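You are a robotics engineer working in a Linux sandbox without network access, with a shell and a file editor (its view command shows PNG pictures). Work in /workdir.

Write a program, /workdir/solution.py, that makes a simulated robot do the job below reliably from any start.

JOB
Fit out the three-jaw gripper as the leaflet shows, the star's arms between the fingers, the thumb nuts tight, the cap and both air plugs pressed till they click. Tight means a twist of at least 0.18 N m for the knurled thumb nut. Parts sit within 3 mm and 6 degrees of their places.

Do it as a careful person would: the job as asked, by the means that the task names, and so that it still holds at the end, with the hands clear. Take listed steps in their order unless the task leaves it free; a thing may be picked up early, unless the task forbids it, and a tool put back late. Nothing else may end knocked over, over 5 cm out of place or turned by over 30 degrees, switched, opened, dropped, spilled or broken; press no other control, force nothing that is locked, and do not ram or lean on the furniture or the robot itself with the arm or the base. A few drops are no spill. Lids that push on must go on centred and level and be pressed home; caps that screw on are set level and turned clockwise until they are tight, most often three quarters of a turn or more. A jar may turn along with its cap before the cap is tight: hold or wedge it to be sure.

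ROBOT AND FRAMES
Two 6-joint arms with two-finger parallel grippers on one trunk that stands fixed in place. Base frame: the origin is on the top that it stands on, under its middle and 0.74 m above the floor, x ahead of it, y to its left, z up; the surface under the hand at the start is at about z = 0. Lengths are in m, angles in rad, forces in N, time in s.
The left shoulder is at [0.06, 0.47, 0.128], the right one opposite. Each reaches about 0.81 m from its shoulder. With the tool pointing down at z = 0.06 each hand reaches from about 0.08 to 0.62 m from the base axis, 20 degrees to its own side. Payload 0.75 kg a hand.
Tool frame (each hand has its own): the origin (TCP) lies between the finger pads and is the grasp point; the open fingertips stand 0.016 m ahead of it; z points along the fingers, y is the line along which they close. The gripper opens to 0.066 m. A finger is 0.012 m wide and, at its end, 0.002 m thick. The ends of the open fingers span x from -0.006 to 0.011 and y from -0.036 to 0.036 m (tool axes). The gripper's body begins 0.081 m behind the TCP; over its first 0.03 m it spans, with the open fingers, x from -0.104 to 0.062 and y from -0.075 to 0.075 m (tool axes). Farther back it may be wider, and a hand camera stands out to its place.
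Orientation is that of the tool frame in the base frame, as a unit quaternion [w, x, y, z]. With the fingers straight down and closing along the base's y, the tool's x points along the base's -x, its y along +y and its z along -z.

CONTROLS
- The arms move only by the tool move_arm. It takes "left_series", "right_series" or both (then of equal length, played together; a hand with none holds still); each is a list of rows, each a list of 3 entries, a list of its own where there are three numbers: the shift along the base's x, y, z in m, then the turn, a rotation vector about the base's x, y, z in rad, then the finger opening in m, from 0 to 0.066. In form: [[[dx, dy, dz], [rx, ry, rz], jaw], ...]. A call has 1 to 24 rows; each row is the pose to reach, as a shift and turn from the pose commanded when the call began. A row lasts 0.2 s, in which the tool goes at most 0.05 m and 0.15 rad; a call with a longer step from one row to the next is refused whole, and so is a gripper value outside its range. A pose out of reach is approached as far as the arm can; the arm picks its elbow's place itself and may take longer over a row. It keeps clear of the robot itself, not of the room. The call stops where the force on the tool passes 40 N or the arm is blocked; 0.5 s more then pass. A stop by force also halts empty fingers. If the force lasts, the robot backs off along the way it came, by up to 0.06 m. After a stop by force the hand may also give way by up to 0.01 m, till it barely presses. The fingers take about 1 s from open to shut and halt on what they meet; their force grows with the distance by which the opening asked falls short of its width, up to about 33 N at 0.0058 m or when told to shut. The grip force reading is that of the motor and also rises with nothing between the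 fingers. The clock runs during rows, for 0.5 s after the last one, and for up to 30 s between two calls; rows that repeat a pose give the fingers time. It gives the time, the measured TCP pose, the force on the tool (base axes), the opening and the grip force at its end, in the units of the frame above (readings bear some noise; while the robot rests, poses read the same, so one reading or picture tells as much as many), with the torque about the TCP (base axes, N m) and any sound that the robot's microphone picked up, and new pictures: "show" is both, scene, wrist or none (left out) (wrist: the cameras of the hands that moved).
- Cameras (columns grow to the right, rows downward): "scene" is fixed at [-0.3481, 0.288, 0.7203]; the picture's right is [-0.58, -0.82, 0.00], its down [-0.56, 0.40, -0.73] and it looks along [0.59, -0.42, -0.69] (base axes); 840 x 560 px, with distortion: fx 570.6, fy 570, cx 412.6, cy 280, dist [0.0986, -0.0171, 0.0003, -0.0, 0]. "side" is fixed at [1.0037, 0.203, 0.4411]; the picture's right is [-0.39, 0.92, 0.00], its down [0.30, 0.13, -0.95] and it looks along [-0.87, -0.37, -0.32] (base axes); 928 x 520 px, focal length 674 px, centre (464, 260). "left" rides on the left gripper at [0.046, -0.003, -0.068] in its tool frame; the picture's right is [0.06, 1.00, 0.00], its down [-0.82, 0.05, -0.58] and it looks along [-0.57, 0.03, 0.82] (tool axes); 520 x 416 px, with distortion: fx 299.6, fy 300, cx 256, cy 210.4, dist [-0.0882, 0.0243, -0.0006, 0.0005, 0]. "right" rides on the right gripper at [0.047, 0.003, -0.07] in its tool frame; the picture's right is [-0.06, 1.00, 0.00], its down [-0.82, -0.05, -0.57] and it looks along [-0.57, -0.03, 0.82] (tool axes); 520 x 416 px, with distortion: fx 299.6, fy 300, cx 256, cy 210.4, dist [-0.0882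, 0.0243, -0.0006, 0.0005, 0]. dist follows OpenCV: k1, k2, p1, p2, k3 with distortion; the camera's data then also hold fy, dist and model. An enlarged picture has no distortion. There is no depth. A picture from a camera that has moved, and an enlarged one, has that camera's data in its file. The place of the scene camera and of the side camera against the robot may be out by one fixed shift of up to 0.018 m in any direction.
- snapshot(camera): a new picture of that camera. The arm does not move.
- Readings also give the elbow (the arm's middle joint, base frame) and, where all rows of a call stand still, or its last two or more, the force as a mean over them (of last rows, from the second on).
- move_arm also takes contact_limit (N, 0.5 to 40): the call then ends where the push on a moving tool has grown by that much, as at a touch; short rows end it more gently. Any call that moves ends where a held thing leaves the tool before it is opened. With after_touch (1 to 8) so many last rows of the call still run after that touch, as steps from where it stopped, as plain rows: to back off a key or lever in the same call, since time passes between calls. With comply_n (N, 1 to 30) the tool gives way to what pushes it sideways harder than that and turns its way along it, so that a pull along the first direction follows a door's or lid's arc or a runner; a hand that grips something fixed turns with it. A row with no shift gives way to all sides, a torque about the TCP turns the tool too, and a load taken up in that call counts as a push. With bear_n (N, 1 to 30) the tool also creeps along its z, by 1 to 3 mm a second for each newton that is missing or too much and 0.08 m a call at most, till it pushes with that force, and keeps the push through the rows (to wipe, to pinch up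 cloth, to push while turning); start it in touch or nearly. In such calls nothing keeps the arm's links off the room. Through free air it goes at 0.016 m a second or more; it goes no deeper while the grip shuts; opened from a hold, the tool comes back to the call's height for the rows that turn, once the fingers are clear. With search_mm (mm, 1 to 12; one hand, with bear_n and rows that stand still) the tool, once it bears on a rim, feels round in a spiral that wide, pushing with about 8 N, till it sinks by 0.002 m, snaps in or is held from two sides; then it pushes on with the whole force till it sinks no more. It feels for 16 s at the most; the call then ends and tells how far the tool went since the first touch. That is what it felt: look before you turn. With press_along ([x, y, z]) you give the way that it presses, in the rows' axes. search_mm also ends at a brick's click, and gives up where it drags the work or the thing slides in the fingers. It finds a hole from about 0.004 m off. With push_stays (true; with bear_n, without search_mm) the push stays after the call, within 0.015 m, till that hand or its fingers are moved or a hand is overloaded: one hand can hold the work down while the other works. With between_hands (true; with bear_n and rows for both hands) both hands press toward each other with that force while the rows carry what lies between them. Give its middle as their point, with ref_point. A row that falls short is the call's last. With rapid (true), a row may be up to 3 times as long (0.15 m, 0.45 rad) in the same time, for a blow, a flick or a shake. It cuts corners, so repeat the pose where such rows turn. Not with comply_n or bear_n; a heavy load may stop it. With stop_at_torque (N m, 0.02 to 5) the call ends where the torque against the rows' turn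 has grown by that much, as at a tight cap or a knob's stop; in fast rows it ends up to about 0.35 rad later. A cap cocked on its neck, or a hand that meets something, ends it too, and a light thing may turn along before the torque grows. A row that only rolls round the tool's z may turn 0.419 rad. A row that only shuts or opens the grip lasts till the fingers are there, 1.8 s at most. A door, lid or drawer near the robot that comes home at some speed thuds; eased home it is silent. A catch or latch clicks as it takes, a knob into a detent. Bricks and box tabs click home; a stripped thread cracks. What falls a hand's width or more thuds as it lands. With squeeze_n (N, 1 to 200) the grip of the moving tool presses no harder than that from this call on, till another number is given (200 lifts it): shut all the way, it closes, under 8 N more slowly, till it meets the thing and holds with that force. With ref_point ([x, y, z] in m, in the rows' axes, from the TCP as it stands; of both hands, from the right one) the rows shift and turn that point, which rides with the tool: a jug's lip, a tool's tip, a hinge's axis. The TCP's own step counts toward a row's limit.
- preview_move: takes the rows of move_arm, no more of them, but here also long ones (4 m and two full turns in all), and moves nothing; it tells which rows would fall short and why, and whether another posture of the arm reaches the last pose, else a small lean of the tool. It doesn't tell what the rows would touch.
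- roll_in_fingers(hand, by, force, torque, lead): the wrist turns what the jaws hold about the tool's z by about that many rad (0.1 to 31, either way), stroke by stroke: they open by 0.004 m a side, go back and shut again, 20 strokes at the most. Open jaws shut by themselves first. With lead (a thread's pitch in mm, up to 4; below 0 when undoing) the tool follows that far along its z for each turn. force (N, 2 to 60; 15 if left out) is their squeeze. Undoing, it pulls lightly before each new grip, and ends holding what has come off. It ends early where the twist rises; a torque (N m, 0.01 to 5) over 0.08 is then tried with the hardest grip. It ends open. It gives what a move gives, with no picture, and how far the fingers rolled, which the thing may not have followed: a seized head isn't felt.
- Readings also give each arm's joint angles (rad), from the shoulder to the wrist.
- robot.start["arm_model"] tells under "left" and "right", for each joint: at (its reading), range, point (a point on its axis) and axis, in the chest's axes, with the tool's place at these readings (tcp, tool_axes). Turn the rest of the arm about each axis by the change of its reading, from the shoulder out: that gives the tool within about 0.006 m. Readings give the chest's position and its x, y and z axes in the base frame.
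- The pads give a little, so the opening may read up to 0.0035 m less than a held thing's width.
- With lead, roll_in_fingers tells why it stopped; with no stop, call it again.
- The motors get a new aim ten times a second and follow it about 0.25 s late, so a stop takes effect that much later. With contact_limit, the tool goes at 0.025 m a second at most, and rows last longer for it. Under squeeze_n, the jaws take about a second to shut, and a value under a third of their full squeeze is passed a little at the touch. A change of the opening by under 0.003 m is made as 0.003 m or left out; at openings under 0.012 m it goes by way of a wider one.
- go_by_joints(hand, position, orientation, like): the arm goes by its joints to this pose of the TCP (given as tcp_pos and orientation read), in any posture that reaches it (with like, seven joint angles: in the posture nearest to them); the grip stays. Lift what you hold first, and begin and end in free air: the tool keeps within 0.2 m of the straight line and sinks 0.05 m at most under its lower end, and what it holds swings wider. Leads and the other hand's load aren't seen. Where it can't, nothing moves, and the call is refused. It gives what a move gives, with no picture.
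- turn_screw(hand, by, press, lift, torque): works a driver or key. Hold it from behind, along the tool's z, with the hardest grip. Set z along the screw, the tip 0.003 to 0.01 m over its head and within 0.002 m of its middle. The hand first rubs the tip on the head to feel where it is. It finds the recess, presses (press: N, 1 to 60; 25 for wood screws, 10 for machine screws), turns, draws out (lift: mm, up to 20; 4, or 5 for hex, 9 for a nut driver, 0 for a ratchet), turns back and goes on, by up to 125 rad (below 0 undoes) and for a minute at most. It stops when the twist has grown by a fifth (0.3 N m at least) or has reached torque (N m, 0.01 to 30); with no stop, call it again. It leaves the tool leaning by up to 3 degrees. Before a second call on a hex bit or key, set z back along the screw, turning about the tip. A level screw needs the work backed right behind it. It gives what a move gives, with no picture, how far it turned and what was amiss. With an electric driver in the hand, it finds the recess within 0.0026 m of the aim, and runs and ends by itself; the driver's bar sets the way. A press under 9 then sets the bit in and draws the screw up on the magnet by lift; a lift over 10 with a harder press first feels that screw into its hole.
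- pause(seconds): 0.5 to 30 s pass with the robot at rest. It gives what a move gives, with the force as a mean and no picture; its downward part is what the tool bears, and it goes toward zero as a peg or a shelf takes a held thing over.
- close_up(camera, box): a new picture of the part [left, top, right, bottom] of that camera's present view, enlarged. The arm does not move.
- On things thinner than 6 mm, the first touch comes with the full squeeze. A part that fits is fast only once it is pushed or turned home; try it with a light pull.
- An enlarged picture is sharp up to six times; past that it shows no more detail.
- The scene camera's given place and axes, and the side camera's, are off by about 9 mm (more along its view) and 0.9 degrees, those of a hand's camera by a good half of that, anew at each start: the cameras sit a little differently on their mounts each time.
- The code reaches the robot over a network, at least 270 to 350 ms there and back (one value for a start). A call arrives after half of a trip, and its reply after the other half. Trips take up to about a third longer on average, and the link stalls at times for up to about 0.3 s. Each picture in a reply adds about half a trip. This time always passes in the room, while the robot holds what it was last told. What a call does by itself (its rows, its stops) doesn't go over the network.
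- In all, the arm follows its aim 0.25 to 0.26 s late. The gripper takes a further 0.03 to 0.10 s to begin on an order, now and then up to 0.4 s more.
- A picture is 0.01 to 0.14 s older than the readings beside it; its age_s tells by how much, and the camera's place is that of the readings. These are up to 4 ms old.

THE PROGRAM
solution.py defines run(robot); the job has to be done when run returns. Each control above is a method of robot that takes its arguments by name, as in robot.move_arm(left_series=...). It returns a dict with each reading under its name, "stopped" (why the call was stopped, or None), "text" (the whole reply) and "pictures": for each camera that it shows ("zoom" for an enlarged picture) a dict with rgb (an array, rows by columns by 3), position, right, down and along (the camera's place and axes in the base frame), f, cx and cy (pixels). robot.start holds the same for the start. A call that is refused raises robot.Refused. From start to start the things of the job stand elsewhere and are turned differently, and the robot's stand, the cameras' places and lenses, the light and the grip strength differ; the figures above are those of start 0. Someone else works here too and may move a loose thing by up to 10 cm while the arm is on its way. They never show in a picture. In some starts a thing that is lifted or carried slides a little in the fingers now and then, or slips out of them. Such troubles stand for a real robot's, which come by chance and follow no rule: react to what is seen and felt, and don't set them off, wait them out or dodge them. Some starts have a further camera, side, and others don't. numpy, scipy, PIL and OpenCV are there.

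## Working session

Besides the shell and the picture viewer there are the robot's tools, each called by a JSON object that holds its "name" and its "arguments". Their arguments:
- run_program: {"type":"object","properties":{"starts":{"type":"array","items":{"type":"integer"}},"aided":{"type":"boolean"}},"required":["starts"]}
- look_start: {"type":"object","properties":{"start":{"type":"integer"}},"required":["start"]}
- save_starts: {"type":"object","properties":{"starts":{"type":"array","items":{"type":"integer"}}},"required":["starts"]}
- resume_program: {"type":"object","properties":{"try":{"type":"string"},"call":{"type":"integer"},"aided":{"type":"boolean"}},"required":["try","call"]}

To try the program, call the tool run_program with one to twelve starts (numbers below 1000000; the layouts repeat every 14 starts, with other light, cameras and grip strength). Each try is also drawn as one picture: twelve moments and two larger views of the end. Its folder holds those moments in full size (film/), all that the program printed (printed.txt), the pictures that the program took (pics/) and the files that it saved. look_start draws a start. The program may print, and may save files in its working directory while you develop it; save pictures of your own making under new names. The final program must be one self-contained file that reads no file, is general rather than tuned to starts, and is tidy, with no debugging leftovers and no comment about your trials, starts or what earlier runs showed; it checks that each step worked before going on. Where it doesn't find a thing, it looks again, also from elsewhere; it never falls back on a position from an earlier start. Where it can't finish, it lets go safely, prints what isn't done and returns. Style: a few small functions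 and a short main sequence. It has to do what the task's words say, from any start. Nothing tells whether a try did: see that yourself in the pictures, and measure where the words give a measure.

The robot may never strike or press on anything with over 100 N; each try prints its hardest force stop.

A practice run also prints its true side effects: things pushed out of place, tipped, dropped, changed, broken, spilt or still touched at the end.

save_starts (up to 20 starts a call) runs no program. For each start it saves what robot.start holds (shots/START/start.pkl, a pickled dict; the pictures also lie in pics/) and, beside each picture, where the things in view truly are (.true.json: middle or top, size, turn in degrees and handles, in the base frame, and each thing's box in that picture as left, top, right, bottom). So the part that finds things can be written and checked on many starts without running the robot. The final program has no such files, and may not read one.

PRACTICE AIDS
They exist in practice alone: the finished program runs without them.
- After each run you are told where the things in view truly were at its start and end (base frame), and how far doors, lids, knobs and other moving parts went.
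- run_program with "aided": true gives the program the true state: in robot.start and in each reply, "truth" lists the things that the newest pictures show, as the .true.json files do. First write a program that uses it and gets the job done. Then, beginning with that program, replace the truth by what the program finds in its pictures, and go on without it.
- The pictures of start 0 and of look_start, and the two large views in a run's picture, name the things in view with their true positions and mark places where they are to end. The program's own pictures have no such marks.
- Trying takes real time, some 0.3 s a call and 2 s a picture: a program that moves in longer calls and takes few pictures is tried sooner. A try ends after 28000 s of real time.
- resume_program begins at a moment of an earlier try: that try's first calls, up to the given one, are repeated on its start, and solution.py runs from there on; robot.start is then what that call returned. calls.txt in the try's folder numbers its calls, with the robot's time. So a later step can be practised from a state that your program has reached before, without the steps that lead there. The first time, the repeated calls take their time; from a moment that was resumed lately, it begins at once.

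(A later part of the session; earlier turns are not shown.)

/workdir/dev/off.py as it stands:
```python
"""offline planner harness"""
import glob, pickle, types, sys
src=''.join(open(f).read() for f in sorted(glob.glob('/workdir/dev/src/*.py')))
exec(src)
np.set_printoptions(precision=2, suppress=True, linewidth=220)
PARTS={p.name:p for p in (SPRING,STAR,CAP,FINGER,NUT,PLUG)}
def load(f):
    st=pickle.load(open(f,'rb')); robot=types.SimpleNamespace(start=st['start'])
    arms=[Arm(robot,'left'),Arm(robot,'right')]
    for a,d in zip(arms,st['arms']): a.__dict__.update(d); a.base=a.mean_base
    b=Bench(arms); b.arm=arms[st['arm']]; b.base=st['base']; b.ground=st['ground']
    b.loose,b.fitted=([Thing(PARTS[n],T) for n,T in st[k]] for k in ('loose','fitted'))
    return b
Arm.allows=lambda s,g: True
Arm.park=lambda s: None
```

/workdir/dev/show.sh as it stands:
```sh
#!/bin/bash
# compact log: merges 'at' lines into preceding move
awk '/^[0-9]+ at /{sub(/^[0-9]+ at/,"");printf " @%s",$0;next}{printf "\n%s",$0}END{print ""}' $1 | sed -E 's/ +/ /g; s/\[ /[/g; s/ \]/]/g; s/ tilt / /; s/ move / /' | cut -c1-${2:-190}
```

```bash
cd /workdir; cat dev/src/30_arm.py
```

```text
# ---------------------------------------------------------------- arms

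JOINTS = [0, 1, 3, 4, 5, 6]
MARGINS = np.array([.1, .1, .3, 1.8, .03, .15])     # how far plans keep the joints from their ends
OPEN, TRAVEL, BERTH = 66, 190, 150      # widest opening, height for travel, berth given to the trunk
TOUCH = 12                              # an upward force that friction alone does not explain
SHORT = "fell short"


class Arm:
    """One arm, with what it has learnt about the errors of its readings."""

    def __init__(self, robot, side):
        self.robot, self.side, self.reply = robot, side, robot.start
        model, chest = robot.start["arm_model"][side], np.array(robot.start["chest position"])
        self.pivots = (np.array(model["point"])[JOINTS] + chest) * 1000
        self.axes, self.rest, self.limits = (np.array(model[k])[JOINTS] for k in ("axis", "at", "range"))
        self.rest_tool = framed(model["tcp"] + chest, model["tool_axes"])
        self.wide = Picture(robot.start["pictures"][side])
        self.eye = self.read_eye = inv(self.read) @ self.wide.read      # the camera in the tool frame
        self.base = self.mean_base = np.eye(4)                          # the base in the world frame
        self.aim, self.jaw = self.read, OPEN                            # what was last commanded
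        self.offsets, self.clicked = np.zeros(6), False
        self.table = None                                               # the table's colour to its camera
        self.held = None                                                # (part, pose in the tool frame)

    def reading(self, name):
        return np.array(self.reply[f"{self.side}_{name}"])

    @property
    def read(self):
        """The tool's pose in the base frame, as read."""
        turn = Rotation.from_quat(np.roll(self.reading("orientation"), -1)).as_rotvec()
        return pose(self.reading("tcp_pos") * 1000, turn)

    @property
    def joints(self):
        """The joint readings, made finer by the reading of the tool's pose."""
        joints = self.reading("joint angles")[JOINTS]
        T, J = self.forward(joints)
        return joints + np.linalg.solve(J, twist(self.read, T))

    @property
    def wrist(self):
        """How far the last joint has rolled the tool about its z."""
        return -self.joints[5] * np.sign(self.axes[5, 2])

    @property
    def gap(self):
        return self.reading("finger_gap") * 1000

    @property
    def push(self):
        return self.reading("contact_force")[2]

    @property
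    def tool(self):
        """The tool's true pose in the world."""
        return self.base @ self.error(self.joints, self.offsets) @ self.read

    @property
    def camera(self):
        return self.tool @ self.eye

    @property
    def shoulder(self):
        return apply(self.base, self.pivots[1])

    def forward(self, joints):
        """The tool's pose in the base frame at these joint angles, and its Jacobian."""
        T, pivots, axes = np.eye(4), [], []
        for pivot, axis, turn in zip(self.pivots, self.axes, joints - self.rest):
            pivots.append(apply(T, pivot))
            axes.append(T[:3, :3] @ axis)
            T = T @ pose(pivot, axis * turn)
            T[:3, 3] -= T[:3, :3] @ pivot
        T = T @ self.rest_tool
        return T, np.c_[np.cross(axes, T[:3, 3] - pivots), axes].T

    def error(self, joints, offsets):
        return self.forward(joints + offsets)[0] @ inv(self.forward(joints)[0])

    def solve(self, goal, margin=1):
        """The joint readings that bring the tool to a pose in the world, or None if none do well."""
        goal, joints = inv(self.base) @ goal, self.rest.copy()
        joints[5] += np.radians(heading((inv(goal) @ self.rest_tool)[:, 0])) * np.sign(self.axes[5, 2])
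        for _ in range(25):
            T, J = self.forward(joints)
            step = np.linalg.solve(J, twist(goal, T))
            joints += step / max(1, abs(step).max() / .3)
            if abs(step).max() < 1e-3:
                joints = (joints - self.offsets + np.pi) % (2 * np.pi) - np.pi
                room = np.minimum(joints - self.limits[:, 0], self.limits[:, 1] - joints)
                return joints if (room > margin * MARGINS).all() else None
        return None

    def call(self, control, **arguments):
        try:
            reply = getattr(self.robot, control)(**arguments)
        except self.robot.Refused as refusal:
            raise Failed(f"the {self.side} arm refused: {refusal}") from None
        if control != "preview_move":
            self.reply = {**self.reply, **reply}
            self.clicked |= bool(re.search("heard:.*(snap|click)", reply["text"]))
            self.clicked &= not re.search("heard:.*pop", reply["text"])     # the part has left its catch
        return reply

    def series(self, aims):
        """The argument that takes the tool through these poses of the base frame, a row each."""
        steps = [twist(T, self.aim) for T in aims]
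        return {f"{self.side}_series": [[(step[:3] / 1000).tolist(), step[3:].tolist(), self.jaw / 1000]
                                        for step in steps]}

    def follow(self, aims, rows=24, **options):
        """Commands poses of the base frame, so many to a call. Tells why it stopped, if it did."""
        while aims:
            some = aims[:rows]
            reply = self.call("move_arm", **self.series(some), **options)
            short = re.search(r"out of reach.*?row (\d+)", reply["text"])       # such a row ends the call
            aims = aims[int(short[1]) if short else rows:]
            self.aim = self.read if short or reply["stopped"] else some[-1]
            if reply["stopped"] or short and aims:
                return reply["stopped"] or SHORT
        return None

    def reset(self):
        """In free air, commands the pose that is read, after which the command is known exactly."""
        aim = self.read
        at, turn, like = (self.reading(name).tolist() for name in ("tcp_pos", "orientation", "joint angles"))
        self.call("go_by_joints", hand=self.side, position=at, orientation=turn, like=like)
        self.aim = aim

    def path(self, goals, step, lead=0, fade=False):
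        """The poses to command for straight lines through goals in the world.

        The joints lag behind their commands. That lag is kept up, unless it is to fade on the way;
        lead is added to it.
        """
        joints, read = self.joints, self.read
        lag = np.linalg.solve(self.forward(joints)[1], twist(self.aim, read))
        rest = inv(self.error(joints, lag) @ read) @ self.aim
        way = [(joints, read[:3, 3])]
        for goal in goals:
            (joints, at), end = way[-1], self.solve(goal, .3)
            if end is None:
                raise Failed(f"the {self.side} arm cannot reach {goal[:3, 3].round()}")
            shift = self.forward(end)[0][:3, 3] - at
            n = int(max(norm(shift) / step, abs(end - joints).sum() / .12)) + 1
            way += [(joints + t * (end - joints), at + t * shift) for t in np.arange(1, n + 1) / n]
        aims = []
        for k, (joints, at) in enumerate(way[1:], 2):
            T = self.forward(joints + lag * (1 - fade * k / len(way)) + lead)[0]
            aims.append(pose(at - self.forward(joints)[0][:3, 3]) @ T @ rest)
        return aims

    def move(self, *goals, step=35, lead=0, fade=False):
        """Goes through poses of the world. Tells whether the robot went all the way."""
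        stopped = self.follow(self.path(goals, step, lead, fade))
        if stopped and stopped != SHORT:
            raise Failed(f"the {self.side} arm {stopped}")
        return not stopped

    def route(self, goal, wider=0):
        """The stops on a way to a pose from above, over the chuck and well round the trunk.

        A way that is to keep wider of the trunk also slants at its ends.
        """
        def clear(T):
            away = T[:2, 3] - self.base[:2, 3]
            return pose((*away * max((BERTH + wider) / norm(away) - 1, 0), 0)) @ T

        height = max(TRAVEL, self.tool[2, 3], goal[2, 3])
        first, last = (raised(T, height - T[2, 3]) for T in (self.tool, goal))
        ends = [self.solve(clear(T)) for T in (first, last)]
        ends = [self.joints if end is None else end for end in ends]
        halfway = self.base @ self.forward(np.mean(ends, 0))[0]
        halfway[:3, 3] = (clear(first) + clear(last))[:3, 3] / 2
        stops = [clear(first), clear(halfway), clear(last)]
        if not wider:
            near = norm(first[:2, 3] - last[:2, 3]) < 30 and angle(first, last) < 30
            stops = [first, last] if near else [first, *stops, last]
        return [T for T in map(self.within_reach, stops) if T is not None] + [goal]

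    def within_reach(self, T):
        """A pose, drawn toward the shoulder if the arm needs that, or None."""
        inward = placed(yaw=self.outward(T[:3, 3]))[:3, 0]
        tries = (pose(-inward * back) @ T for back in range(0, 160, 20))
        return next((T for T in tries if self.solve(T) is not None), None)

    def travel(self, goal):
        if not any(self.move(*self.route(goal, wider), fade=True) for wider in (0, 40, 80)):
            raise Failed(f"the {self.side} arm finds no way to {goal[:3, 3].round()}")

    def clear_rows(self, aims):
        """Through how many of these commands the robot would go without falling short."""
        text = self.call("preview_move", **self.series(aims))["text"] if aims else ""
        short = re.search(r"short: rows? (\d+)", text)
        return int(short[1]) - 1 if short else len(aims)

    def allows(self, goal):
        """Whether the robot, which keeps clear of itself, would go to a pose."""
        aims = self.path(self.route(goal), 100, fade=True)
        aims = aims[::-(len(aims) // 12 + 1)][::-1]
        return self.clear_rows(aims) == len(aims)

    def settle(self, goal, within, tries=6):
        """Corrects the tool's pose until it is this near to a goal, or it bears on something."""
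        for _ in range(tries):
            tool = self.tool
            miss = twist(goal, tool)
            near = norm(miss[:2]) < within and -1.5 * within < miss[2] < 3 and norm(miss[3:]) < .02
            if near or self.push > TOUCH:
                return
            shift = .7 * miss[:3] * (1, 1, not 0 < miss[2] < 3)
            self.move(pose(tool[:3, 3] + shift, .7 * miss[3:]) @ pose(-tool[:3, 3]) @ tool, step=4)

    def close_in(self, goal):
        """Brings the tool along its z to a pose, unless it meets something."""
        self.move(goal @ pose((0, 0, -24)))
        self.settle(goal @ pose((0, 0, -24)), 2.2, 3)
        if self.push < TOUCH:
            self.move(goal @ pose((0, 0, -5)), step=6)
            self.settle(goal, 1.2)

    def press(self, most):
        """Pushes straight down, giving way to the sides, until there is a click or so many newtons."""
        for _ in range(25):
            force = self.reading("contact_force")
            if self.clicked or norm(force) > most or self.follow([pose((*force[:2] / 14, -2.5)) @ self.aim]):
                break

    def ease(self):
        """Takes the push off whatever the hand bears on."""
        for _ in range(4):
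            if self.push > 6:
                self.follow([pose(self.reading("contact_force") / (12, 12, 1.7)) @ self.aim])

    def rise(self, height):
        """Lifts straight up. The joints that stick as they turn back are given a start."""
        self.move(raised(self.tool, height), step=6, lead=(0, -.025, -.011, 0, .003, 0))

    def roll(self, turn, step, **options):
        """Turns the tool about its z by the wrist alone. Tells why it stopped, if it did."""
        n = int(abs(turn) / step) + 1
        aims = [self.aim @ pose(turn=(0, 0, turn * k / n)) for k in range(1, n + 1)]
        return self.follow(aims, min(int(3 / step), 24), **options)

    def grip(self, opening):
        self.jaw = opening
        self.follow([self.aim])

    def look(self, at=None, span=None):
        """A picture from the hand: the whole view, or enlarged to span mm round a point in the world."""
        if at is None:
            return Picture(self.call("snapshot", camera=self.side)["pictures"][self.side])
        at = apply(inv(self.camera), at)
        half = np.clip(span * self.wide.focal[0] / at[2] / self.wide.size[1], .17, 1) * self.wide.size / 2
        middle = np.clip(self.wide.project(at), half, self.wide.size - half)
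        window = np.r_[middle - half, middle + half].astype(int).tolist()
        return Picture(self.call("close_up", camera=self.side, box=window)["pictures"]["zoom"])

    def covers(self, others=()):
        """The fingers and other (model, pose) pairs that may hide things, in the camera's frame."""
        view = inv(self.camera)
        return [(fingers(round(self.gap - 1)), inv(self.eye))] + [(model, view @ T) for model, T in others]

    def outward(self, at):
        """The heading from the shoulder to a point."""
        return heading(np.subtract(at[:2], self.shoulder[:2]))

    def around(self, swing, out, height, pitch=0):
        """A pose of the tool, swing degrees from straight ahead toward the other arm."""
        yaw = -swing * np.sign(self.pivots[1, 1])
        return self.base @ placed((*self.pivots[1, :2], 0), yaw) @ down((out, 0, height), 0, pitch)

    def park(self):
        self.travel(self.around(25, 230, 230))
```

```bash
cd /workdir; dev/show.sh runs/039_start203/out.txt 260 | awk '$1>=694 && $1<=770'; ls runs/039_start203 runs/039_start203/film; cat dev/v.py
```

```text
694 SIGHT finger 0.53 0.01 [0.8 -2. -3.5] [-2.4 -1.2 2.5]
694 STEP finger [35. -60. 90.] wall 2006 cpu 263
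694 PLAN finger cpu 0 None
694 PLAN finger cpu 0 None
694 PLAN finger cpu 0 None
694 PLAN finger cpu 0 None
696 PLAN finger cpu 1 ('right', 'tilt 0/0', 'from', '[90.7 -148.2 11.] lean 90 yaw 34', 'to', '[145.9 -92.9 11.] lean 90 yaw -80')
697 . r 24 t1701 [38.3 -80.5 192.] [0.3 25.] F [-2. -2.8 -4.2] tz-0.08 w86 gap 29.6 
698 . r 24 t1707 [83.4 -143.6 118.4] [1.3 1.2] F [-0.9 0.2 3.5] tz0.02 w29 gap 29.6 
699 . r 2 t1708 [84.5 -144.3 86.4] [1.5 0.6] F [-0.5 0.8 3.5] tz0.06 w29 gap 29.6 
700 RECOG finger [64. -150. 11.] None [0.01, 0.01, 0.01, 0.0, 0.02, 0.03, 0.03, 0.01, 0.04, 0.03, 0.01, 0.01, 0.0, 0.01] 
700 PRINT Trying again: the finger is no longer there.
701 . r 1 t1713 [85. -145. 84.3] [1.7 0.6] F [0.9 1.5 3.6] tz0.02 w29 gap 47.6 
702 . r 8 t1716 [85.3 -141.3 128.2] [1.4 0.6] F [0.8 0.7 -5.] tz0.02 w29 gap 47.6 
703 . r 24 t1721 [22. -8.1 218.2] [-0.5 1.3] F [-2.7 -11.2 -4.6] tz-0.05 w-3 gap 65.5 
704 . r 2 t1723 [22. -6.2 218.4] [-0.5 1.1] F [-2.2 -9.5 -4.2] tz-0.01 w-4 gap 65.5 
705 . r 0 t1724 [22.2 -5.7 216.5] [-0.3 1.] F [-0.4 0.4 2.6] tz-0.01 w-3 gap 65.5 
706 trim [0.66] [-0. 1.3 -0.] [0.3 0.1 0.1]
707 SIGHT finger 0.2 0 [-0.3 2. 1.5] [2.8 -2.9 0.2]
708 . r 24 t1731 [-7.8 -113. 292.7] [-3.9 0.4] F [1.2 9. 4.7] tz-0.01 w-6 gap 65.5 
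709 . r 11 t1734 [-37.9 -225.5 298.9] [-0.3 -1.2] F [1.3 6.2 2.5] tz0.02 w-1 gap 65.5 
711 RECOG finger [-102. -36. 18.] None [0.02, 0.02, 0.02, 0.02, 0.02, 0.03, 0.05, 0.04, 0.04, 0.07, 0.03, 0.02] 
712 RECOG finger [133. 109. 18.] None [0.17, 0.17, 0.14, 0.16, 0.17, 0.12, 0.1, 0.11, 0.04, 0.1, 0.08, 0.09] 
712 SCAN []
713 . r 13 t1744 [66.8 -280. 302.] [-0.5 -0.2] F [-3.3 -2.9 -1.7] tz0.04 w-1 gap 65.5 
715 RECOG finger [122. -186. 18.] [143.4 -181.8 11.] lean 90 yaw 29 [0.19, 0.21, 0.19, 0.27, 0.22, 0.31, 0.62, 0.62, 0.34, 0.62, 0.62, 0.33] 
715 SCAN ['finger']
717 PLAN finger cpu 0 ('right', 'tilt 40/50', 'from', '[143.4 -181.8 11.] lean 90 yaw 29', 'to', '[34.5 -59.8 90.] lean 0 yaw -60')
718 . r 24 t1756 [63. -212.9 299.7] [5.4 -18.2] F [-0.9 -6. -4.] tz0.04 w68 gap 27.7 
719 . r 24 t1761 [65.9 -178.8 184.5] [19.2 -32.4] F [-0.2 1. 3.8] tz-0.07 w138 gap 27.7 
720 . r 7 t1764 [84.4 -150.8 86.2] [18. -31.7] F [-0.5 -2.6 1.7] tz0.28 w141 gap 27.7 stopped in row 7 (right hand): the force on the tool passed its limit 
720 PRINT Trying again: the right arm stopped in row 7 (right hand): the force on the tool passed its limit at 45 N (the readings are from after the stop); the commanded pose is now the measured one.
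721 . r 1 t1765 [84.1 -151. 86.3] [18. -31.7] F [0.3 -1.2 -0.2] tz0.18 w141 gap 45.6 
722 . r 8 t1768 [83.8 -149.5 132.5] [18. -31.6] F [0.8 0. -5.5] tz0.04 w138 gap 45.6 
723 . r 24 t1774 [47.7 -77.3 220.4] [5.4 -13.7] F [-2.5 -8. -3.3] tz-0.03 w59 gap 65.5 
724 . r 16 t1778 [18. -10.6 215.1] [-0.7 -1.5] F [-1.9 -10.4 -3.8] tz-0.04 w-2 gap 65.5 
725 . r 0 t1779 [18.1 -9.9 213.4] [-0.8 -1.7] F [0.2 -0.1 2.7] tz0.02 w-2 gap 65.5 
726 trim [0.68] [0.4 1.1 -0.] [0.3 -0.1 0.1]
727 SIGHT finger 0.15 0 [-0.3 0.7 2.] [0.9 -2.3 1.5]
729 PLAN finger cpu 0 ('right', 'tilt 40/50', 'from', '[143.4 -181.8 11.] lean 90 yaw 29', 'to', '[34.5 -59.8 90.] lean 0 yaw -60')
730 . r 24 t1787 [67.5 -102.3 200.2] [10.7 -25.2] F [3.2 10. 1.4] tz0.06 w93 gap 27.7 
731 . r 19 t1792 [84.9 -142.2 88.1] [18.3 -30.9] F [-0.3 -3.1 0.3] tz0.01 w142 gap 27.7 stopped in row 19 (right hand): the force on the tool passed its limit 
731 PRINT Trying again: the right arm stopped in row 19 (right hand): the force on the tool passed its limit at 46 N (the readings are from after the stop); the commanded pose is now the measured one.
732 . r 1 t1793 [84.9 -142.2 88.1] [18.3 -30.9] F [0.6 -0.3 0.4] tz-0.02 w142 gap 45.6 
733 . r 8 t1796 [85.8 -139.5 134.4] [18.4 -30.5] F [0.5 -0.5 -5.8] tz-0.02 w139 gap 45.6 
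734 . r 24 t1802 [48.9 -71.3 220.3] [5.4 -13.4] F [-2.2 -10.4 -4.5] tz0.00 w58 gap 65.5 
735 . r 15 t1806 [19.6 -9.3 215.5] [-0.8 -1.7] F [-2. -9.3 -3.] tz-0.04 w-3 gap 65.5 
736 . r 0 t1807 [19. -9. 214.1] [-0.9 -1.9] F [-0.1 0.1 3.6] tz-0.04 w-3 gap 65.5 
737 trim [0.69] [0.5 1. -0.1] [0.3 -0. 0.]
738 SIGHT finger 0.16 0 [-0.1 0.5 3.3] [-0.3 -3.4 0.9]
740 PLAN finger cpu 0 ('right', 'tilt 40/50', 'from', '[143.4 -181.8 11.] lean 90 yaw 29', 'to', '[34.5 -59.8 90.] lean 0 yaw -60')
741 . r 24 t1815 [67.6 -102.8 198.2] [10.6 -25.3] F [3.1 11.3 1.2] tz0.05 w93 gap 27.7 
742 . r 20 t1820 [87.1 -143. 69.8] [17.8 -32.1] F [1.7 0.9 18.8] tz0.02 w144 gap 27.7 
743 RECOG finger [117. -181. 11.] [145.3 -176.4 11.] lean 90 yaw 29 [0.14, 0.12, 0.12, 0.14, 0.14, 0.13, 0.63, 0.21, 0.63, 0.62, 0.18, 0.64, 0.63, 0.61] (array([1.9, 5.4, 0.]), array([-0. , -0. , 0.3]))
744 . r 3 t1825 [88.8 -142.2 67.] [18.4 -29.6] F [-1.2 -7.8 -0.6] tz0.09 w144 gap 27.7 stopped in row 3 (right hand): the force on the tool passed its limit 
744 PRINT Trying again: the right arm stopped in row 3 (right hand): the force on the tool passed its limit at 48 N (the readings are from after the stop); the commanded pose is now the measured one.
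745 . r 1 t1826 [88.9 -141.9 67.2] [18.4 -29.6] F [-1.4 -5.4 -0.3] tz-0.10 w144 gap 45.6 
746 . r 8 t1829 [90. -137.6 111.7] [18.4 -29.3] F [-0.5 0.8 -5.5] tz0.07 w141 gap 45.6 
747 . r 24 t1835 [53.8 -74.2 220.] [6. -13.4] F [-2.4 -7.8 -3.6] tz-0.03 w63 gap 65.5 
748 . r 16 t1839 [20.2 -6.9 214.3] [-0.9 -1.7] F [-1.9 -11. -4.2] tz-0.03 w-3 gap 65.5 
749 . r 0 t1840 [20.3 -6.2 211.7] [-0.9 -1.8] F [0.2 -0.5 1.6] tz0.00 w-3 gap 65.5 
750 trim [0.68] [0.4 1.3 0.2] [0.3 -0. 0.1]
751 SIGHT finger 0.21 0 [0.3 0.8 3.1] [-0.3 -4.6 0.]
752 . r 24 t1847 [-1.3 -84.6 291.] [-3.2 -2.1] F [2. 11. 5.1] tz-0.03 w-5 gap 65.5 
753 . r 15 t1851 [-37.4 -224.8 299.1] [-0.2 -1.1] F [1.3 5.7 3.6] tz0.03 w-1 gap 65.5 
755 RECOG finger [-102. -36. 18.] None [0.03, 0.02, 0.02, 0.02, 0.03, 0.02, 0.03, 0.02, 0.03, 0.08, 0.03, 0.03] 
756 RECOG finger [132. 108. 18.] None [0.17, 0.17, 0.13, 0.16, 0.15, 0.09, 0.11, 0.09, 0.1, 0.1, 0.1, 0.08] 
756 SCAN []
757 . r 13 t1862 [66.8 -279.4 299.] [-0.4 -0.5] F [-3.4 -3.1 -6.1] tz0.04 w-1 gap 65.5 
759 RECOG finger [123. -186. 18.] [143.5 -182.1 11.] lean 90 yaw 29 [0.16, 0.17, 0.16, 0.23, 0.28, 0.18, 0.6, 0.6, 0.34, 0.61, 0.61, 0.34] 
759 SCAN ['finger']
759 PLAN finger cpu 0 None
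759 PLAN finger cpu 0 None
759 PLAN finger cpu 0 None
759 PLAN finger cpu 0 None
761 PLAN finger cpu 1 ('right', 'tilt 0/0', 'from', '[143.5 -182.1 11.] lean 90 yaw 29', 'to', '[145.9 -92.9 11.] lean 90 yaw -80')
762 . r 24 t1877 [137.1 -178. 175.2] [-0.4 -0.5] F [2.5 2. 2.2] tz0.02 w23 gap 27.7 
763 . r 6 t1879 [134.9 -179.8 78.5] [-0.3 -0.1] F [-0.2 0.7 4.1] tz0.02 w23 gap 27.7 
764 RECOG finger [117. -181. 11.] [144.4 -178.6 11.] lean 90 yaw 29 [0.28, 0.25, 0.19, 0.41, 0.39, 0.19, 0.49, 0.3, 0.49, 0.52, 0.38, 0.57, 0.49, 0.57] (array([0.9, 3.5, 0.]), array([0. , 0. , 0.1]))
765 . r 2 t1884 [137.3 -176.8 44.8] [0.2 -0.2] F [1.8 0.6 3.] tz-0.03 w23 gap 27.7 
766 . r 3 t1885 [136.2 -177.5 26.3] [0.2 -0.] F [0.8 0.8 3.9] tz0.00 w23 gap 27.7 
767 . r 1 t1886 [135. -176.7 22.8] [-0.3 -0.] F [-0.4 -0.8 3.5] tz0.01 w23 gap 27.7 
768 . r 1 t1887 [134.9 -177. 21.6] [-0.3 -0.2] F [-2.4 -3.4 2.4] tz-0.01 w23 gap 27.7 
769 . r 1 t1888 [135.9 -176.3 21.4] [0. -0.1] F [-1.5 -1.3 2.2] tz0.01 w23 gap 27.7 
770 . r 1 t1890 [136.3 -176.4 21.3] [0.1 -0.2] F [-3.3 -4.4 1.1] tz-0.01 w23 gap 11.7 
runs/039_start203:
calls.txt
ck_0.pkl
ck_1.pkl
ck_2.pkl
ck_3.pkl
film
film.png
fits.pkl
ground.npy
out.txt
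p0006.pkl
p0008.pkl
p0011.pkl
p0013.pkl
p0016.pkl
p0019.pkl
p0023.pkl
p0025.pkl
p0027.pkl
p0029.pkl
p0032.pkl
p0035.pkl
p0037.pkl
p0038.pkl
p0039.pkl
p0040.pkl
p0041.pkl
p0043.pkl
p0044.pkl
p0046.pkl
p0049.pkl
p0050.pkl
p0052.pkl
p0054.pkl
p0060.pkl
p0071.pkl
p0075.pkl
p0083.pkl
p0090.pkl
p0093.pkl
p0102.pkl
p0108.pkl
p0111.pkl
p0120.pkl
p0126.pkl
p0129.pkl
p0138.pkl
p0146.pkl
p0151.pkl
p0163.pkl
p0170.pkl
p0173.pkl
p0188.pkl
p0195.pkl
p0199.pkl
p0212.pkl
p0225.pkl
p0228.pkl
p0238.pkl
p0244.pkl
p0247.pkl
p0256.pkl
p0265.pkl
p0268.pkl
p0277.pkl
p0283.pkl
p0286.pkl
p0295.pkl
p0302.pkl
p0305.pkl
p0314.pkl
p0325.pkl
p0328.pkl
p0337.pkl
p0346.pkl
p0349.pkl
p0363.pkl
p0371.pkl
p0374.pkl
p0389.pkl
p0395.pkl
p0399.pkl
p0412.pkl
p0419.pkl
p0423.pkl
p0439.pkl
p0445.pkl
p0448.pkl
p0463.pkl
p0481.pkl
p0487.pkl
p0496.pkl
p0497.pkl
p0498.pkl
p0499.pkl
p0500.pkl
p0502.pkl
p0503.pkl
p0504.pkl
p0506.pkl
p0507.pkl
p0508.pkl
p0511.pkl
p0512.pkl
p0513.pkl
p0515.pkl
p0517.pkl
p0523.pkl
p0532.pkl
p0542.pkl
p0546.pkl
p0558.pkl
p0566.pkl
p0570.pkl
p0571.pkl
p0590.pkl
p0598.pkl
p0612.pkl
p0616.pkl
p0617.pkl
p0645.pkl
p0652.pkl
p0664.pkl
p0669.pkl
p0670.pkl
p0694.pkl
p0700.pkl
p0706.pkl
p0707.pkl
p0710.pkl
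p0711.pkl
p0712.pkl
p0714.pkl
p0715.pkl
p0726.pkl
p0727.pkl
p0737.pkl
p0738.pkl
p0743.pkl
p0750.pkl
p0751.pkl
p0754.pkl
p0755.pkl
p0756.pkl
p0758.pkl
p0759.pkl
p0764.pkl
p0772.pkl
p0775.pkl
p0786.pkl
p0795.pkl
p0800.pkl
p0801.pkl
p0823.pkl
pics
printed.txt
raw.pkl
solution.py

runs/039_start203/film:
00_0s.png
01_72s.png
02_121s.png
03_211s.png
04_295s.png
05_467s.png
06_646s.png
07_955s.png
08_1127s.png
09_1401s.png
10_1635s.png
11_1996s.png
"""v.py RUN:n,n ... : best fit of these pictures -> tmp/a.png"""
from off import *
ims=[]
for a in sys.argv[1:]:
    R,ns=a.split(':'); R='/workdir/runs/'+R.replace('_','_start'); F=fits(R)
    for n in map(int,ns.split(',')):
        d=loadp(f'{R}/p{n:04d}.pkl'); fs=[f for f in F if f[0]==n and f[1] in list(PARTS)+['chuck']]
        it=[]
        if fs:
            b=max(fs,key=lambda f:f[4]); it=[(PARTS[b[1]].model if b[1] in PARTS else CHUCK,b[3])]
        im=draw(d['P'],it,1,cov(d)); cv2.putText(im,a.split(':')[0]+' %d'%n+(' %s %.2f'%(b[1],b[4]) if fs else ''),(5,20),0,.6,(0,0,255),2); ims.append(im)
while len(ims)%3: ims.append(ims[0]*0)
cv2.imwrite('/workdir/tmp/a.png',np.vstack([np.hstack(ims[i:i+3]) for i in range(0,len(ims),3)]))
```

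```bash
cd /workdir; cat dev/src/15_parts.py; cat dev/src/50_bench.py
```

```text
HAND = [box(-34, 34, 75, -111, -81), box(30, 60, 13, -95, -64), box(-104, 34, 26, -200, -84)]
PAD = np.array([3.5, 0, 11])        # the point of the tool that is brought to a part's pinch
TIP = np.array([3.5, 0, 16])        # the middle of the fingers' ends
TRUNK = [rod(48, 0, 50, -15), box(-50, 15, 32, 50, 105),
         Solid(np.r_[circle(-20, 0, 100, 20, 12), circle(-125, 0, 480, 20, 12)][:, :3],
               [line(p[:3], p[:3] + (-105, 0, 380), 50) for p in circle(-20, 0, 100, 20, 12)])]


def down(at, yaw, pitch=0):
    """The pose of a tool that points down, with its camera looking along the heading yaw."""
    return placed(at, yaw, 180 + pitch)


class Part:
    """A kind of part. Its frame has its origin under the hole or stem that it is fitted by.

    turns: how many turns about its z leave it alike
    pinches: the places where fingertips can take it, each with the tool's heading and the width
    rests: the ways in which it can lie on the table, as (roll, pitch) in degrees, upright first
    entry: the height of its origin as it first meets the chuck
    clicks: whether it is pressed home till it clicks
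    """

    def __init__(self, name, colours, model, turns, pinches, rests, entry, clicks=False):
        self.name, self.colours, self.model = name, colours.split(), model
        self.rests, self.entry, self.clicks = rests, entry, clicks
        self.twins = np.array([placed(yaw=yaw) for yaw in range(0, 360, 360 // turns)])
        self.grips = [(down(at, yaw, pitch) @ pose(-PAD), width)
                      for at, yaw, width in pinches for pitch in range(-180, 180, 10)]
        self.leanings = [(0, pitch) for pitch in (35, 55, 110, 130, 150)        # ways of lying propped up
                         if turns > 3 and pitch < rests[-1][1]]
        self.points = cloud(model)
        self.middle = self.points.mean(0)
        self.size = 2 * norm(self.points - self.middle, axis=1).max()

    def lowest(self, T):
        return apply(T, self.points)[:, 2].min()

    def lying(self, rest, yaw):
        """Its pose as it rests on the table with its middle over the origin."""
        T = placed(yaw=yaw) @ pose(turn=np.radians([*rest, 0])) @ pose(-self.middle)
        return raised(T, -self.lowest(T))


SPRING = Part("spring", "green", [Tube(8.35, 1.1, 1.4, 16.6)],
              24, [((0, 0, 9.5), 0, 19)], [(0, 0), (0, 90)], 123)
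STAR = Part("star", "yellow",
            [rod(14, 0, 12), ring(6, 12)] + [box(10, 47.4, 6.2, .5, 11.5, jaw + 60) for jaw in JAWS],
            3, [((26, 0, 8), yaw, 13) for yaw in (0, 180)], [(0, 0)], 123)
CAP = Part("cap", "red", [rod(9, 0, 12.1), ring(7, 14.1), ring(3.8, 0, n=24)],
           24, [((0, 0, 8), 0, 18)], [(0, 0), (0, 90), (0, 180)], 123, clicks=True)
FINGER = Part("finger", "black",
              [box(-38.8, 11.9, 10.95, 0, 11.9), box(-37.4, -27.4, 10.9, 11.9, 29.8),
               box(-38.9, -37.4, 9, 13.8, 28.8, n=(1, 14, 6)),
               *[ring(3.6, z, out, n=24) for z in (0, 11.9) for out in (0, -19)]],
              1, [((-12, 0, 8), yaw, 22) for yaw in (0, 180)],
              [(0, 0), (0, -90), (90, 0), (-90, 0), (0, -110), (0, 155)], 113)
FINGER.grips += [(down((-33, 0, 22), yaw, pitch) @ pose(-PAD), 11.5)    # for one that lies on its side
                 for yaw in (90, 270) for pitch in (-65, -50, -40, 40, 50, 65)]
FINGER.grips += [(pose((-9.5, 0, 6), (roll, 0, 0)) @ down((0, 0, 0), yaw, pitch) @ pose(-PAD), 12)
                 for roll in (-np.pi / 2, np.pi / 2) for yaw in (0, 180) for pitch in (-30, 0, 30)]
NUT = Part("nut", "steel gleam",
           [rod(7.4, 0, 19.2, n=24), rod(13.1, 19.2, 29.1, n=24), ring(12, 30), ring(3.27, 30, n=24)],
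           24, [((0, 0, 24), 0, 26)], [(0, 0), (0, 90), (0, 74), (0, 180)], 113)
PLUG = Part("plug", "cyan", [rod(4, 0, 16, n=24), rod(8, 16, 19), rod(6.9, 19, 31, n=24), rod(8, 31, 34)],
            24, [((0, 0, 26), 0, 15)], [(0, 0), (0, 90), (0, 180)], 74.8, clicks=True)

for kind, length in ((CAP, 14), (NUT, 30), (PLUG, 34)):     # end to end, for one that is hemmed in
    kind.grips.append((pose((0, 0, length / 2), (np.pi / 2, 0, 0)) @ down((0, 0, 0), 0) @ pose(-PAD), length))
for kind, stem in ((CAP, 18), (NUT, 14), (PLUG, 8)):        # by the foot, for one that stands on its head
    kind.grips += [(down((0, 0, 6), 0, pitch) @ pose(-PAD), stem) for pitch in (-150, -130, 130, 150)]

THREAD = 6      # how far a nut is screwed down, at 1 mm a turn
STEPS = [(SPRING, pose((0, 0, 82.4))), (STAR, pose((0, 0, 100.4))), (CAP, pose((0, 0, 112.4))),
         *[(FINGER, placed(yaw=jaw) @ pose((STUD, 0, 90))) for jaw in JAWS],
         *[(NUT, placed(yaw=jaw) @ pose((STUD, 0, 102 + THREAD))) for jaw in JAWS],
         *[(PLUG, placed(yaw=port) @ pose((PORT, 0, 58.8))) for port in PORTS]]


# ---------------------------------------------------------------- finding the parts

NEAR, FAR = np.array([-225, -560]), np.array([345, 560])    # the table in front of the leaflet
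CELLS = np.moveaxis(np.mgrid[NEAR[0]:FAR[0]:4, NEAR[1]:FAR[1]:4, 6:7][..., 0], 0, -1).astype(float)
VIEWS = [[(80, 230), (50, 230), (65, 140)], [(65, 360), (100, 300), (30, 360), (110, 150), (10, 170)]]


class Thing:
    """A part that lies somewhere."""

    def __init__(self, part, T):
        self.part, self.pose = part, T
        self.middle, self.body = apply(T, part.middle), (part.model, T)


class Bench:
    """What is known of the table, and which arm works over it."""

    def __init__(self, arms):
        self.arms, self.arm = arms, arms[-1]
        left, right = (arm.shoulder for arm in arms)
        middle = np.mean([arm.pivots[1] for arm in arms], 0)
        self.base = placed((left + right) / 2, heading(left - right) - 90) @ pose(-middle)
        self.loose, self.fitted = [], []
        self.vain = []                                      # poses at which a hand failed to grip
        self.ground = np.full(CELLS.shape[:2], np.nan)      # how high each cell seems to be covered

    @property
    def clicked(self):
        return any(arm.clicked for arm in self.arms)

    def use(self, arm):
        if arm is not self.arm:
            self.arm.park()
        self.arm, arm.base = arm, arm.mean_base
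        return arm

    def fixtures(self):
        return [(CHUCK, np.eye(4)), (TRUNK, self.base)] + [thing.body for thing in self.fitted]

    def loose_ones(self, part):
        return [thing for thing in self.loose if thing.part is part]

    def missing(self, part):
        known = [thing.part for thing in self.loose + self.fitted]
        return [kind for kind, _ in STEPS].count(part) > known.count(part)


def likeliest(arm, picture, part, tries, reach, bodies, axes):
    """Fits a part from several (guess, doubt, favour) tries, with poses in the camera's frame.

    Gives the likeliest pose in the world, how well its edges match, and from 0 to 1 how much more
    of the part's colour lies within its outline than round it.
    """
    masks, hand = picture.colours(arm.table), picture.outline(arm.covers(), np.eye(4))
    masks, covers, found = [masks[name] & ~hand for name in part.colours], arm.covers(bodies), []
    for guess, doubt, favour in tries:
        T, match = fit(picture, part.model, guess, doubt, reach, covers, axes)
        body = picture.outline([(part.model, T)], np.eye(4))
        border = grown(body, int(4 * picture.focal[0] / norm(T[:3, 3]))) & ~body
        colour = max(0, *(share(mask, body) - share(mask, border) for mask in masks))
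        T = arm.camera @ T
        likely = favour * match * (colour + .4) ** 2 / (1 + (min(part.lowest(T), 0) / 10) ** 2)
        found.append(((T, match, colour), likely))
    return best(found)[0]


def recognise(bench, part, at, floor, expected=None):
    """The part near a point, from a close-up, whichever way it lies on a floor that high, or None."""
    arm, tries = bench.arm, []
    picture, view = arm.look(at, part.size + 40), inv(arm.camera)
    level, leaning = (8, 8, 8, .03, .03, 8), (8, 8, 8, 15, 15, 8)
    for rests, favour in ((part.rests[:1], 1.1), (part.rests[1:], .9), (part.leanings, None)):
        guesses = [view @ pose((at[0], at[1], floor)) @ part.lying(rest, yaw) for rest in rests
                   for yaw in range(0, 360 // (1 if rest[1] % 180 else len(part.twins)), 10)]
        found = search(picture, part.model, guesses, grid(view, 24, 2), 2, 3) if rests else []
        tries += [(T, level, favour) for T in found if favour] + [(T, leaning, .75) for T in found]
    if expected is not None:
        for T in search(picture, part.model, [view @ expected], grid(view, 14, 1), 1):
            tries += [(T, level, 1.15), (T, leaning, .8)]
    T, match, colour = likeliest(arm, picture, part, tries, 5, bench.fixtures(), view)
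    if match < .2 or match * (colour + .3 * (expected is not None)) < .17:
        return None
    ray = T[:3, 3] - arm.camera[:3, 3]
    return Thing(part, pose(ray / ray[2] * max(-part.lowest(T), 0)) @ T)


def scan(bench):
    """Takes a wide picture, looks closely at what may be missing parts, and maps the ground."""
    arm = bench.arm
    picture, view = arm.look(), inv(arm.camera)
    spots, areas = picture.ground(arm.camera, 18)
    table = ((spots[..., :2] > NEAR) & (spots[..., :2] < FAR)).all(-1) & (areas < 3)
    free = table & ~picture.outline(bench.fixtures(), view)
    shades = picture.rgb[free]
    arm.table = np.median(shades[shades[:, 1] > np.percentile(shades[:, 1], 90) / 2], 0)
    masks = picture.colours(arm.table)
    rim = grown(np.pad(~np.ones(picture.size[::-1] - 2, bool), 1, constant_values=True), 1)
    for blob in blobs(masks["black"] & ~picture.outline(bench.fixtures(), view)):
        if (blob & rim).any():
            rim = rim | grown(blob, 2)
    rim |= picture.outline(arm.covers(), np.eye(4))
    free &= ~picture.outline([thing.body for thing in bench.loose], view)
    for part in (STAR, SPRING, CAP, PLUG, FINGER, NUT):
        for blob in blobs(grown(masks[part.colours[0]], 1) & free & ~rim)[:8]:
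            while bench.missing(part) and .04 < areas[blob & free].sum() / part.size ** 2 < 3:
                if (grown(blob, 1) & rim).any():
                    break
                thing = recognise(bench, part, spots[blob & free].mean(0), 6)
                if not thing or any(norm(thing.middle - other.middle) < 12 for other in bench.loose):
                    break
                bench.loose.append(thing)
                free &= ~picture.outline([thing.body], view)
    heights = np.where(masks["table"], 0, np.where(masks["other"], 20, 9)).astype(np.float32)
    heights[~free | rim] = np.nan
    cells = apply(view, CELLS)
    seen = cv2.remap(heights, picture.project(cells).astype(np.float32), None, cv2.INTER_NEAREST,
                     borderValue=np.nan)
    np.copyto(bench.ground, seen, where=np.isfinite(seen) & (cells[..., 2] > 0))


def survey(bench, wanted):
    """Looks over the table, from more and more places, until there is a part of the wanted kind."""
    for views in VIEWS:
        for arm in sorted(bench.arms, key=lambda arm: arm is not bench.arm):
            for swing, out in views:
                if bench.loose_ones(wanted) and (views is not VIEWS[0] or bench.fitted):
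                    return
                bench.use(arm).jaw = OPEN
                arm.travel(arm.around(swing, out, 305))
                scan(bench)
```

```bash
cd /workdir/dev; python v.py 039_203:700,715,743 039_219:183,207,213; echo ok
```

```text
okTraceback (most recent call last):
  File "/workdir/dev/v.py", line 5, in <module>
    R,ns=a.split(':'); R='/workdir/runs/'+R.replace('_','_start'); F=fits(R)
                                                                     ^^^^
NameError: name 'fits' is not defined. Did you mean: 'fit'?
```

View /workdir/tmp/a.png

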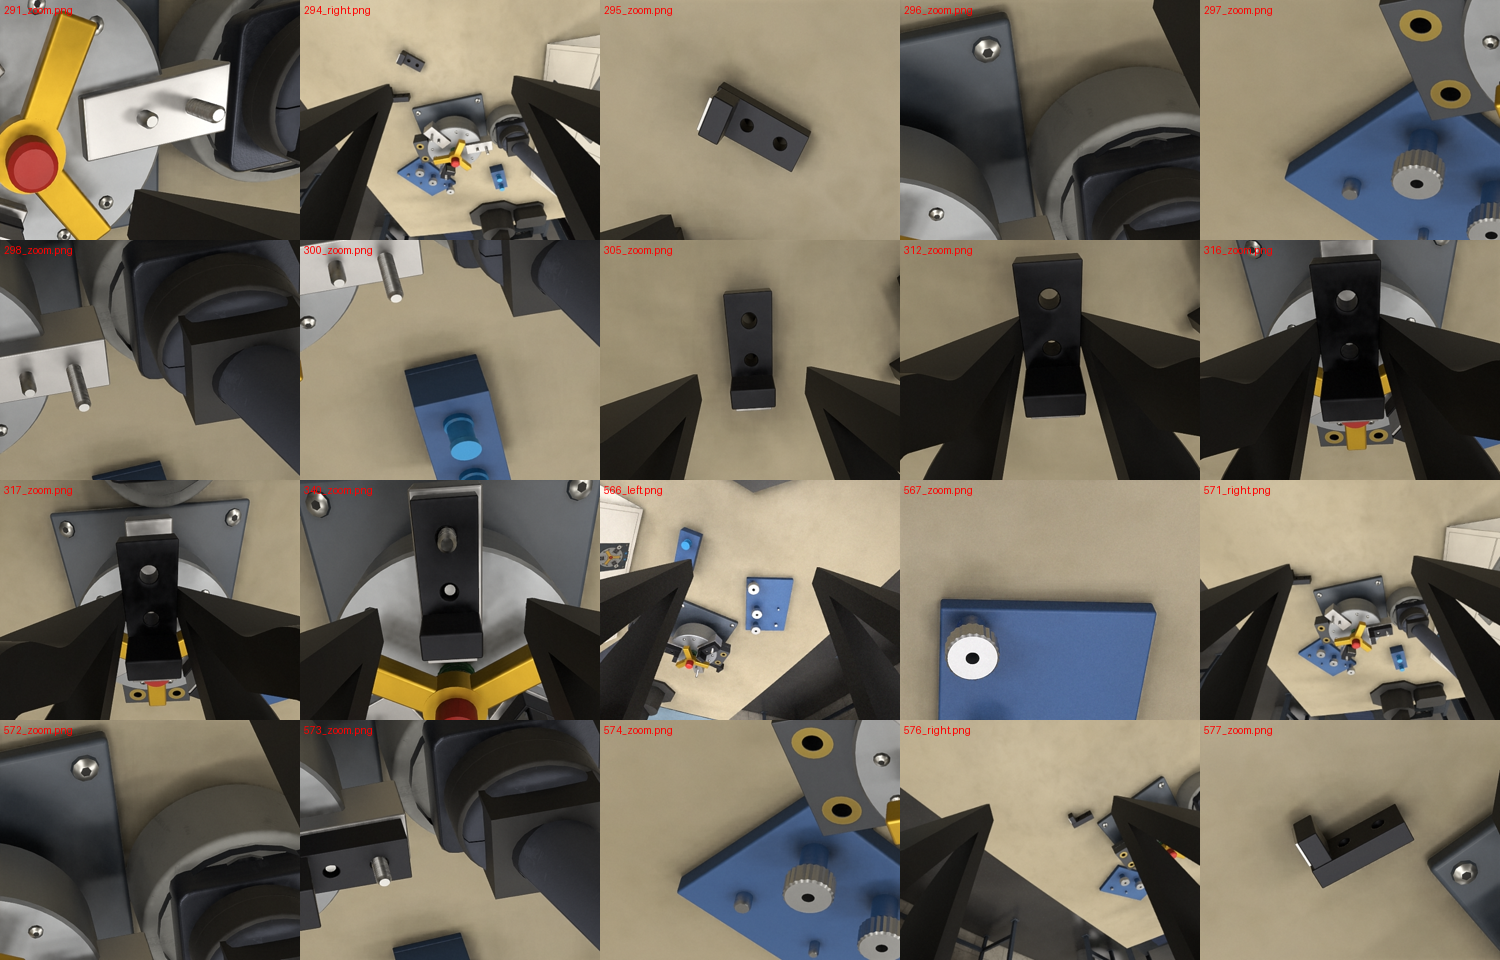

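```bash
cd /workdir/dev; cat off.py; cat hooks.py; cat mont.py; grep -l "def fits" *.py
```

```text
"""offline planner harness"""
import glob, pickle, types, sys
src=''.join(open(f).read() for f in sorted(glob.glob('/workdir/dev/src/*.py')))
exec(src)
np.set_printoptions(precision=2, suppress=True, linewidth=220)
PARTS={p.name:p for p in (SPRING,STAR,CAP,FINGER,NUT,PLUG)}
def load(f):
    st=pickle.load(open(f,'rb')); robot=types.SimpleNamespace(start=st['start'])
    arms=[Arm(robot,'left'),Arm(robot,'right')]
    for a,d in zip(arms,st['arms']): a.__dict__.update(d); a.base=a.mean_base
    b=Bench(arms); b.arm=arms[st['arm']]; b.base=st['base']; b.ground=st['ground']
    b.loose,b.fitted=([Thing(PARTS[n],T) for n,T in st[k]] for k in ('loose','fitted'))
    return b
Arm.allows=lambda s,g: True
Arm.park=lambda s: None

# ======== dev hooks
import pickle as _pk, time as _tm, traceback as _tb, os as _os
np.set_printoptions(precision=2, suppress=True, linewidth=220)
_O = open('out.txt', 'w'); _N = [0, 0]; _T0=_tm.time()
def out(*a): print(_N[0], *a, file=_O, flush=True)
_R = open('raw.pkl', 'wb'); _call0 = Arm.call
PARTS={p.name:p for p in (SPRING,STAR,CAP,FINGER,NUT,PLUG)}
START=int(_os.getcwd().split('start')[-1]); _B=[None]; _S=[]
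def _things(l): return [(t.part.name,t.pose) for t in l]
def _call(self, control, **k):
    r = _call0(self, control, **k); _N[0] += 1
    _pk.dump((_N[0], self.side, control, k, {a: b for a, b in r.items() if a not in ('pictures',)}), _R); _R.flush()
    for c, p in r.get('pictures', {}).items():
        b=_B[0]
        _pk.dump(dict(pic=p, side=self.side, tool=self.tool, eye=self.eye, gap=self.gap, base=self.base, held=None if self.held is None else (self.held[0].name, self.held[1]), truth=r.get('truth'), table=self.table, bench=b and dict(base=b.base,loose=_things(b.loose),fitted=_things(b.fitted))), open(f'p{_N[0]:04d}.pkl', 'wb'))
    if control=='preview_move' and 'every row' not in r['text']: out('   ? ',r['text'][:150])
    if control not in ('snapshot', 'close_up', 'preview_move'):
        extra = [l for l in r['text'].split('\n') if not l.startswith(('left_', 'right_', 'chest', 'time', 'left joints', 'right joints', 'stops so far', 'stopped'))]
        T = self.tool
        out('   .', self.side[0], len(k.get(self.side+'_series','')), 't%.0f' % r['time'], T[:3, 3].round(1), np.degrees(T[:2, 2]).round(1), 'F', self.reading('contact_force'), 'tz%.2f'%self.reading('wrist_torque')[2], 'w%.0f'%np.degrees(self.wrist), 'gap %.1f' % self.gap, (r['stopped'] or '')[:70], ' | '.join(extra)[:170])
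    return r
Arm.call = _call
_fit0 = fit; _F = open('fits.pkl', 'wb'); _M=[]
def fit(picture, model, guess, doubt, reach, covers=(), axes=None):
    T, m = _fit0(picture, model, guess, doubt, reach, covers, axes); _M.append(round(float(m),2))
    _pk.dump((_N[0], next((n for n, p in PARTS.items() if p.model is model), 'chuck' if model is CHUCK else 'other'), guess, T, m), _F); _F.flush()
    return T, m
def _wrap(name,before=None,after=None):
    f=globals()[name]
    def g(*a,**k):
        s=before(*a,**k) if before else None; _M.clear()
        r=f(*a,**k)
        if after: after(s,r,*a,**k)
        return r
    globals()[name]=g
def _d(T,O): return twist(T,O)[:3].round(1), np.degrees(twist(T,O)[3:]).round(1)
def _ps(T): return f'{T[:3,3].round(1)} lean {lean(T):.0f} yaw {heading(T[:,0]):.0f}'
_wrap('recognise',None,lambda s,r,b,p,at,fl,e=None: out('RECOG',p.name,at.round(),r and _ps(r.pose),_M,'' if e is None or not r else _d(r.pose,e)))
_wrap('inspect',lambda a:a.held[1],lambda s,r,a: out('inspect',max(_M),a.held[1][:3,3].round(1),*_d(a.held[1],s)))
_wrap('trim',lambda b,at:b.arm.base,lambda s,r,b,at: out('trim',_M,(apply(b.arm.base@inv(s),at)-at).round(1),_d(b.arm.base,s)[1]))
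_wrap('steer',None,lambda s,r,a,g,*_: out('at',*_d(a.tool@a.held[1],g)))
_wrap('lower',None,lambda s,r,a,g: out('LOWER',a.held[0].name,r))
_wrap('sight',None,lambda s,r,a,p,g,*x,**k: a.held or out('SIGHT',p.name,round(r[1],2),round(r[2],2),*_d(r[0],g[0])))
_wrap('plan',lambda *a:_tm.process_time(),lambda s,r,b,t,g: out('PLAN',t[0].part.name,'cpu %.0f'%(_tm.process_time()-s),r and (r[0].side,'tilt %.0f/%.0f'%(180-lean(r[4]@r[1]),180-lean(r[5]@r[1])),'from',_ps(r[4]),'to',_ps(r[5]))))
_wrap('take_stand',None,lambda s,r,b,n: out('STAND',b.arm.side,np.degrees([b.arm.wrist,*r[1]]).round()))
_wrap('tighten',None,lambda s,r,a: out('TIGHTEN',r))
_wrap('scan',None,lambda s,r,b: (out('SCAN',[t.part.name for t in b.loose]),np.save('ground.npy',b.ground)))
def _step(b,p,g):
    _B[0]=b; out('STEP',p.name,g[:3,3].round(),'wall %.0f cpu %.0f'%(_tm.time()-_T0,_tm.process_time()))
    _pk.dump(dict(arms=[{k:v for k,v in a.__dict__.items() if k not in('robot','wide','held','reply')} for a in b.arms],arm=b.arms.index(b.arm),base=b.base,loose=_things(b.loose),fitted=_things(b.fitted),ground=b.ground,n=_N[0],start=_S[0]),open(f'ck_{len(b.fitted)}.pkl','wb'))
_wrap('do_step',_step)
_print=print
def print(*a,**k):
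    if 'file' not in k: out('PRINT',*a)
    _print(*a,**k)
def restore(robot,f):
    st=_pk.load(open(f,'rb')); now=robot.start; s0=st['start']
    _S[0]=s0; robot.start=s0; arms=[Arm(robot,'left'),Arm(robot,'right')]; robot.start=now
    for a,d in zip(arms,st['arms']): a.__dict__.update(d); a.reply={**s0,**now}
    b=Bench(arms); b.arm=arms[st['arm']]; b.base=st['base']; b.ground=st['ground']; _B[0]=b
    b.loose,b.fitted=([Thing(PARTS[n],T) for n,T in st[k]] for k in ('loose','fitted'))
    return b
_run0=run
def run(robot):
    _S.append(robot.start)
    try: (globals().get('experiment') or _run0)(robot)
    except Exception: out('CRASH',_tb.format_exc()); raise
    finally: out('END wall %.0f cpu %.0f'%(_tm.time()-_T0,_tm.process_time()))
import sys,pickle,cv2,numpy as np,os
def load(f):
    if f.endswith('.pkl'): return pickle.load(open(f,'rb'))['pic']['rgb'][:,:,::-1].copy()
    return cv2.imread(f)
def mont(ims,cols,w,out='tmp/a.png',names=None):
    h=max(int(i.shape[0]*w/i.shape[1]) for i in ims); h=min(h,int(w*1.2))
    T=[]
    for k,i in enumerate(ims):
        s=min(w/i.shape[1],h/i.shape[0]); j=cv2.resize(i,None,fx=s,fy=s,interpolation=cv2.INTER_AREA if s<1 else cv2.INTER_CUBIC)[:h,:w]
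        t=np.zeros((h,w,3),np.uint8); t[:j.shape[0],:j.shape[1]]=j
        if names: cv2.putText(t,names[k],(3,14),0,0.45,(0,0,0),3); cv2.putText(t,names[k],(3,14),0,0.45,(0,255,255),1)
        T.append(t)
    while len(T)%cols: T.append(np.zeros_like(T[0]))
    cv2.imwrite(out,np.vstack([np.hstack(T[i:i+cols]) for i in range(0,len(T),cols)]))
if __name__=='__main__':
    cols,w=int(sys.argv[1]),int(sys.argv[2]); fs=sys.argv[3:]
    ims=[load(f) for f in fs]
    mont(ims,cols,w,names=[os.path.basename(f)[:-4] for f in fs])
```

```bash
cd /workdir; R=runs/039_start; python dev/mont.py 3 480 ${R}203/p0700.pkl ${R}203/p0714.pkl ${R}203/p0743.pkl ${R}219/p0183.pkl ${R}219/p0207.pkl ${R}219/p0213.pkl ${R}219/p0182.pkl ${R}219/p0217.pkl ${R}219/film.png
```

```text
(no output)
```

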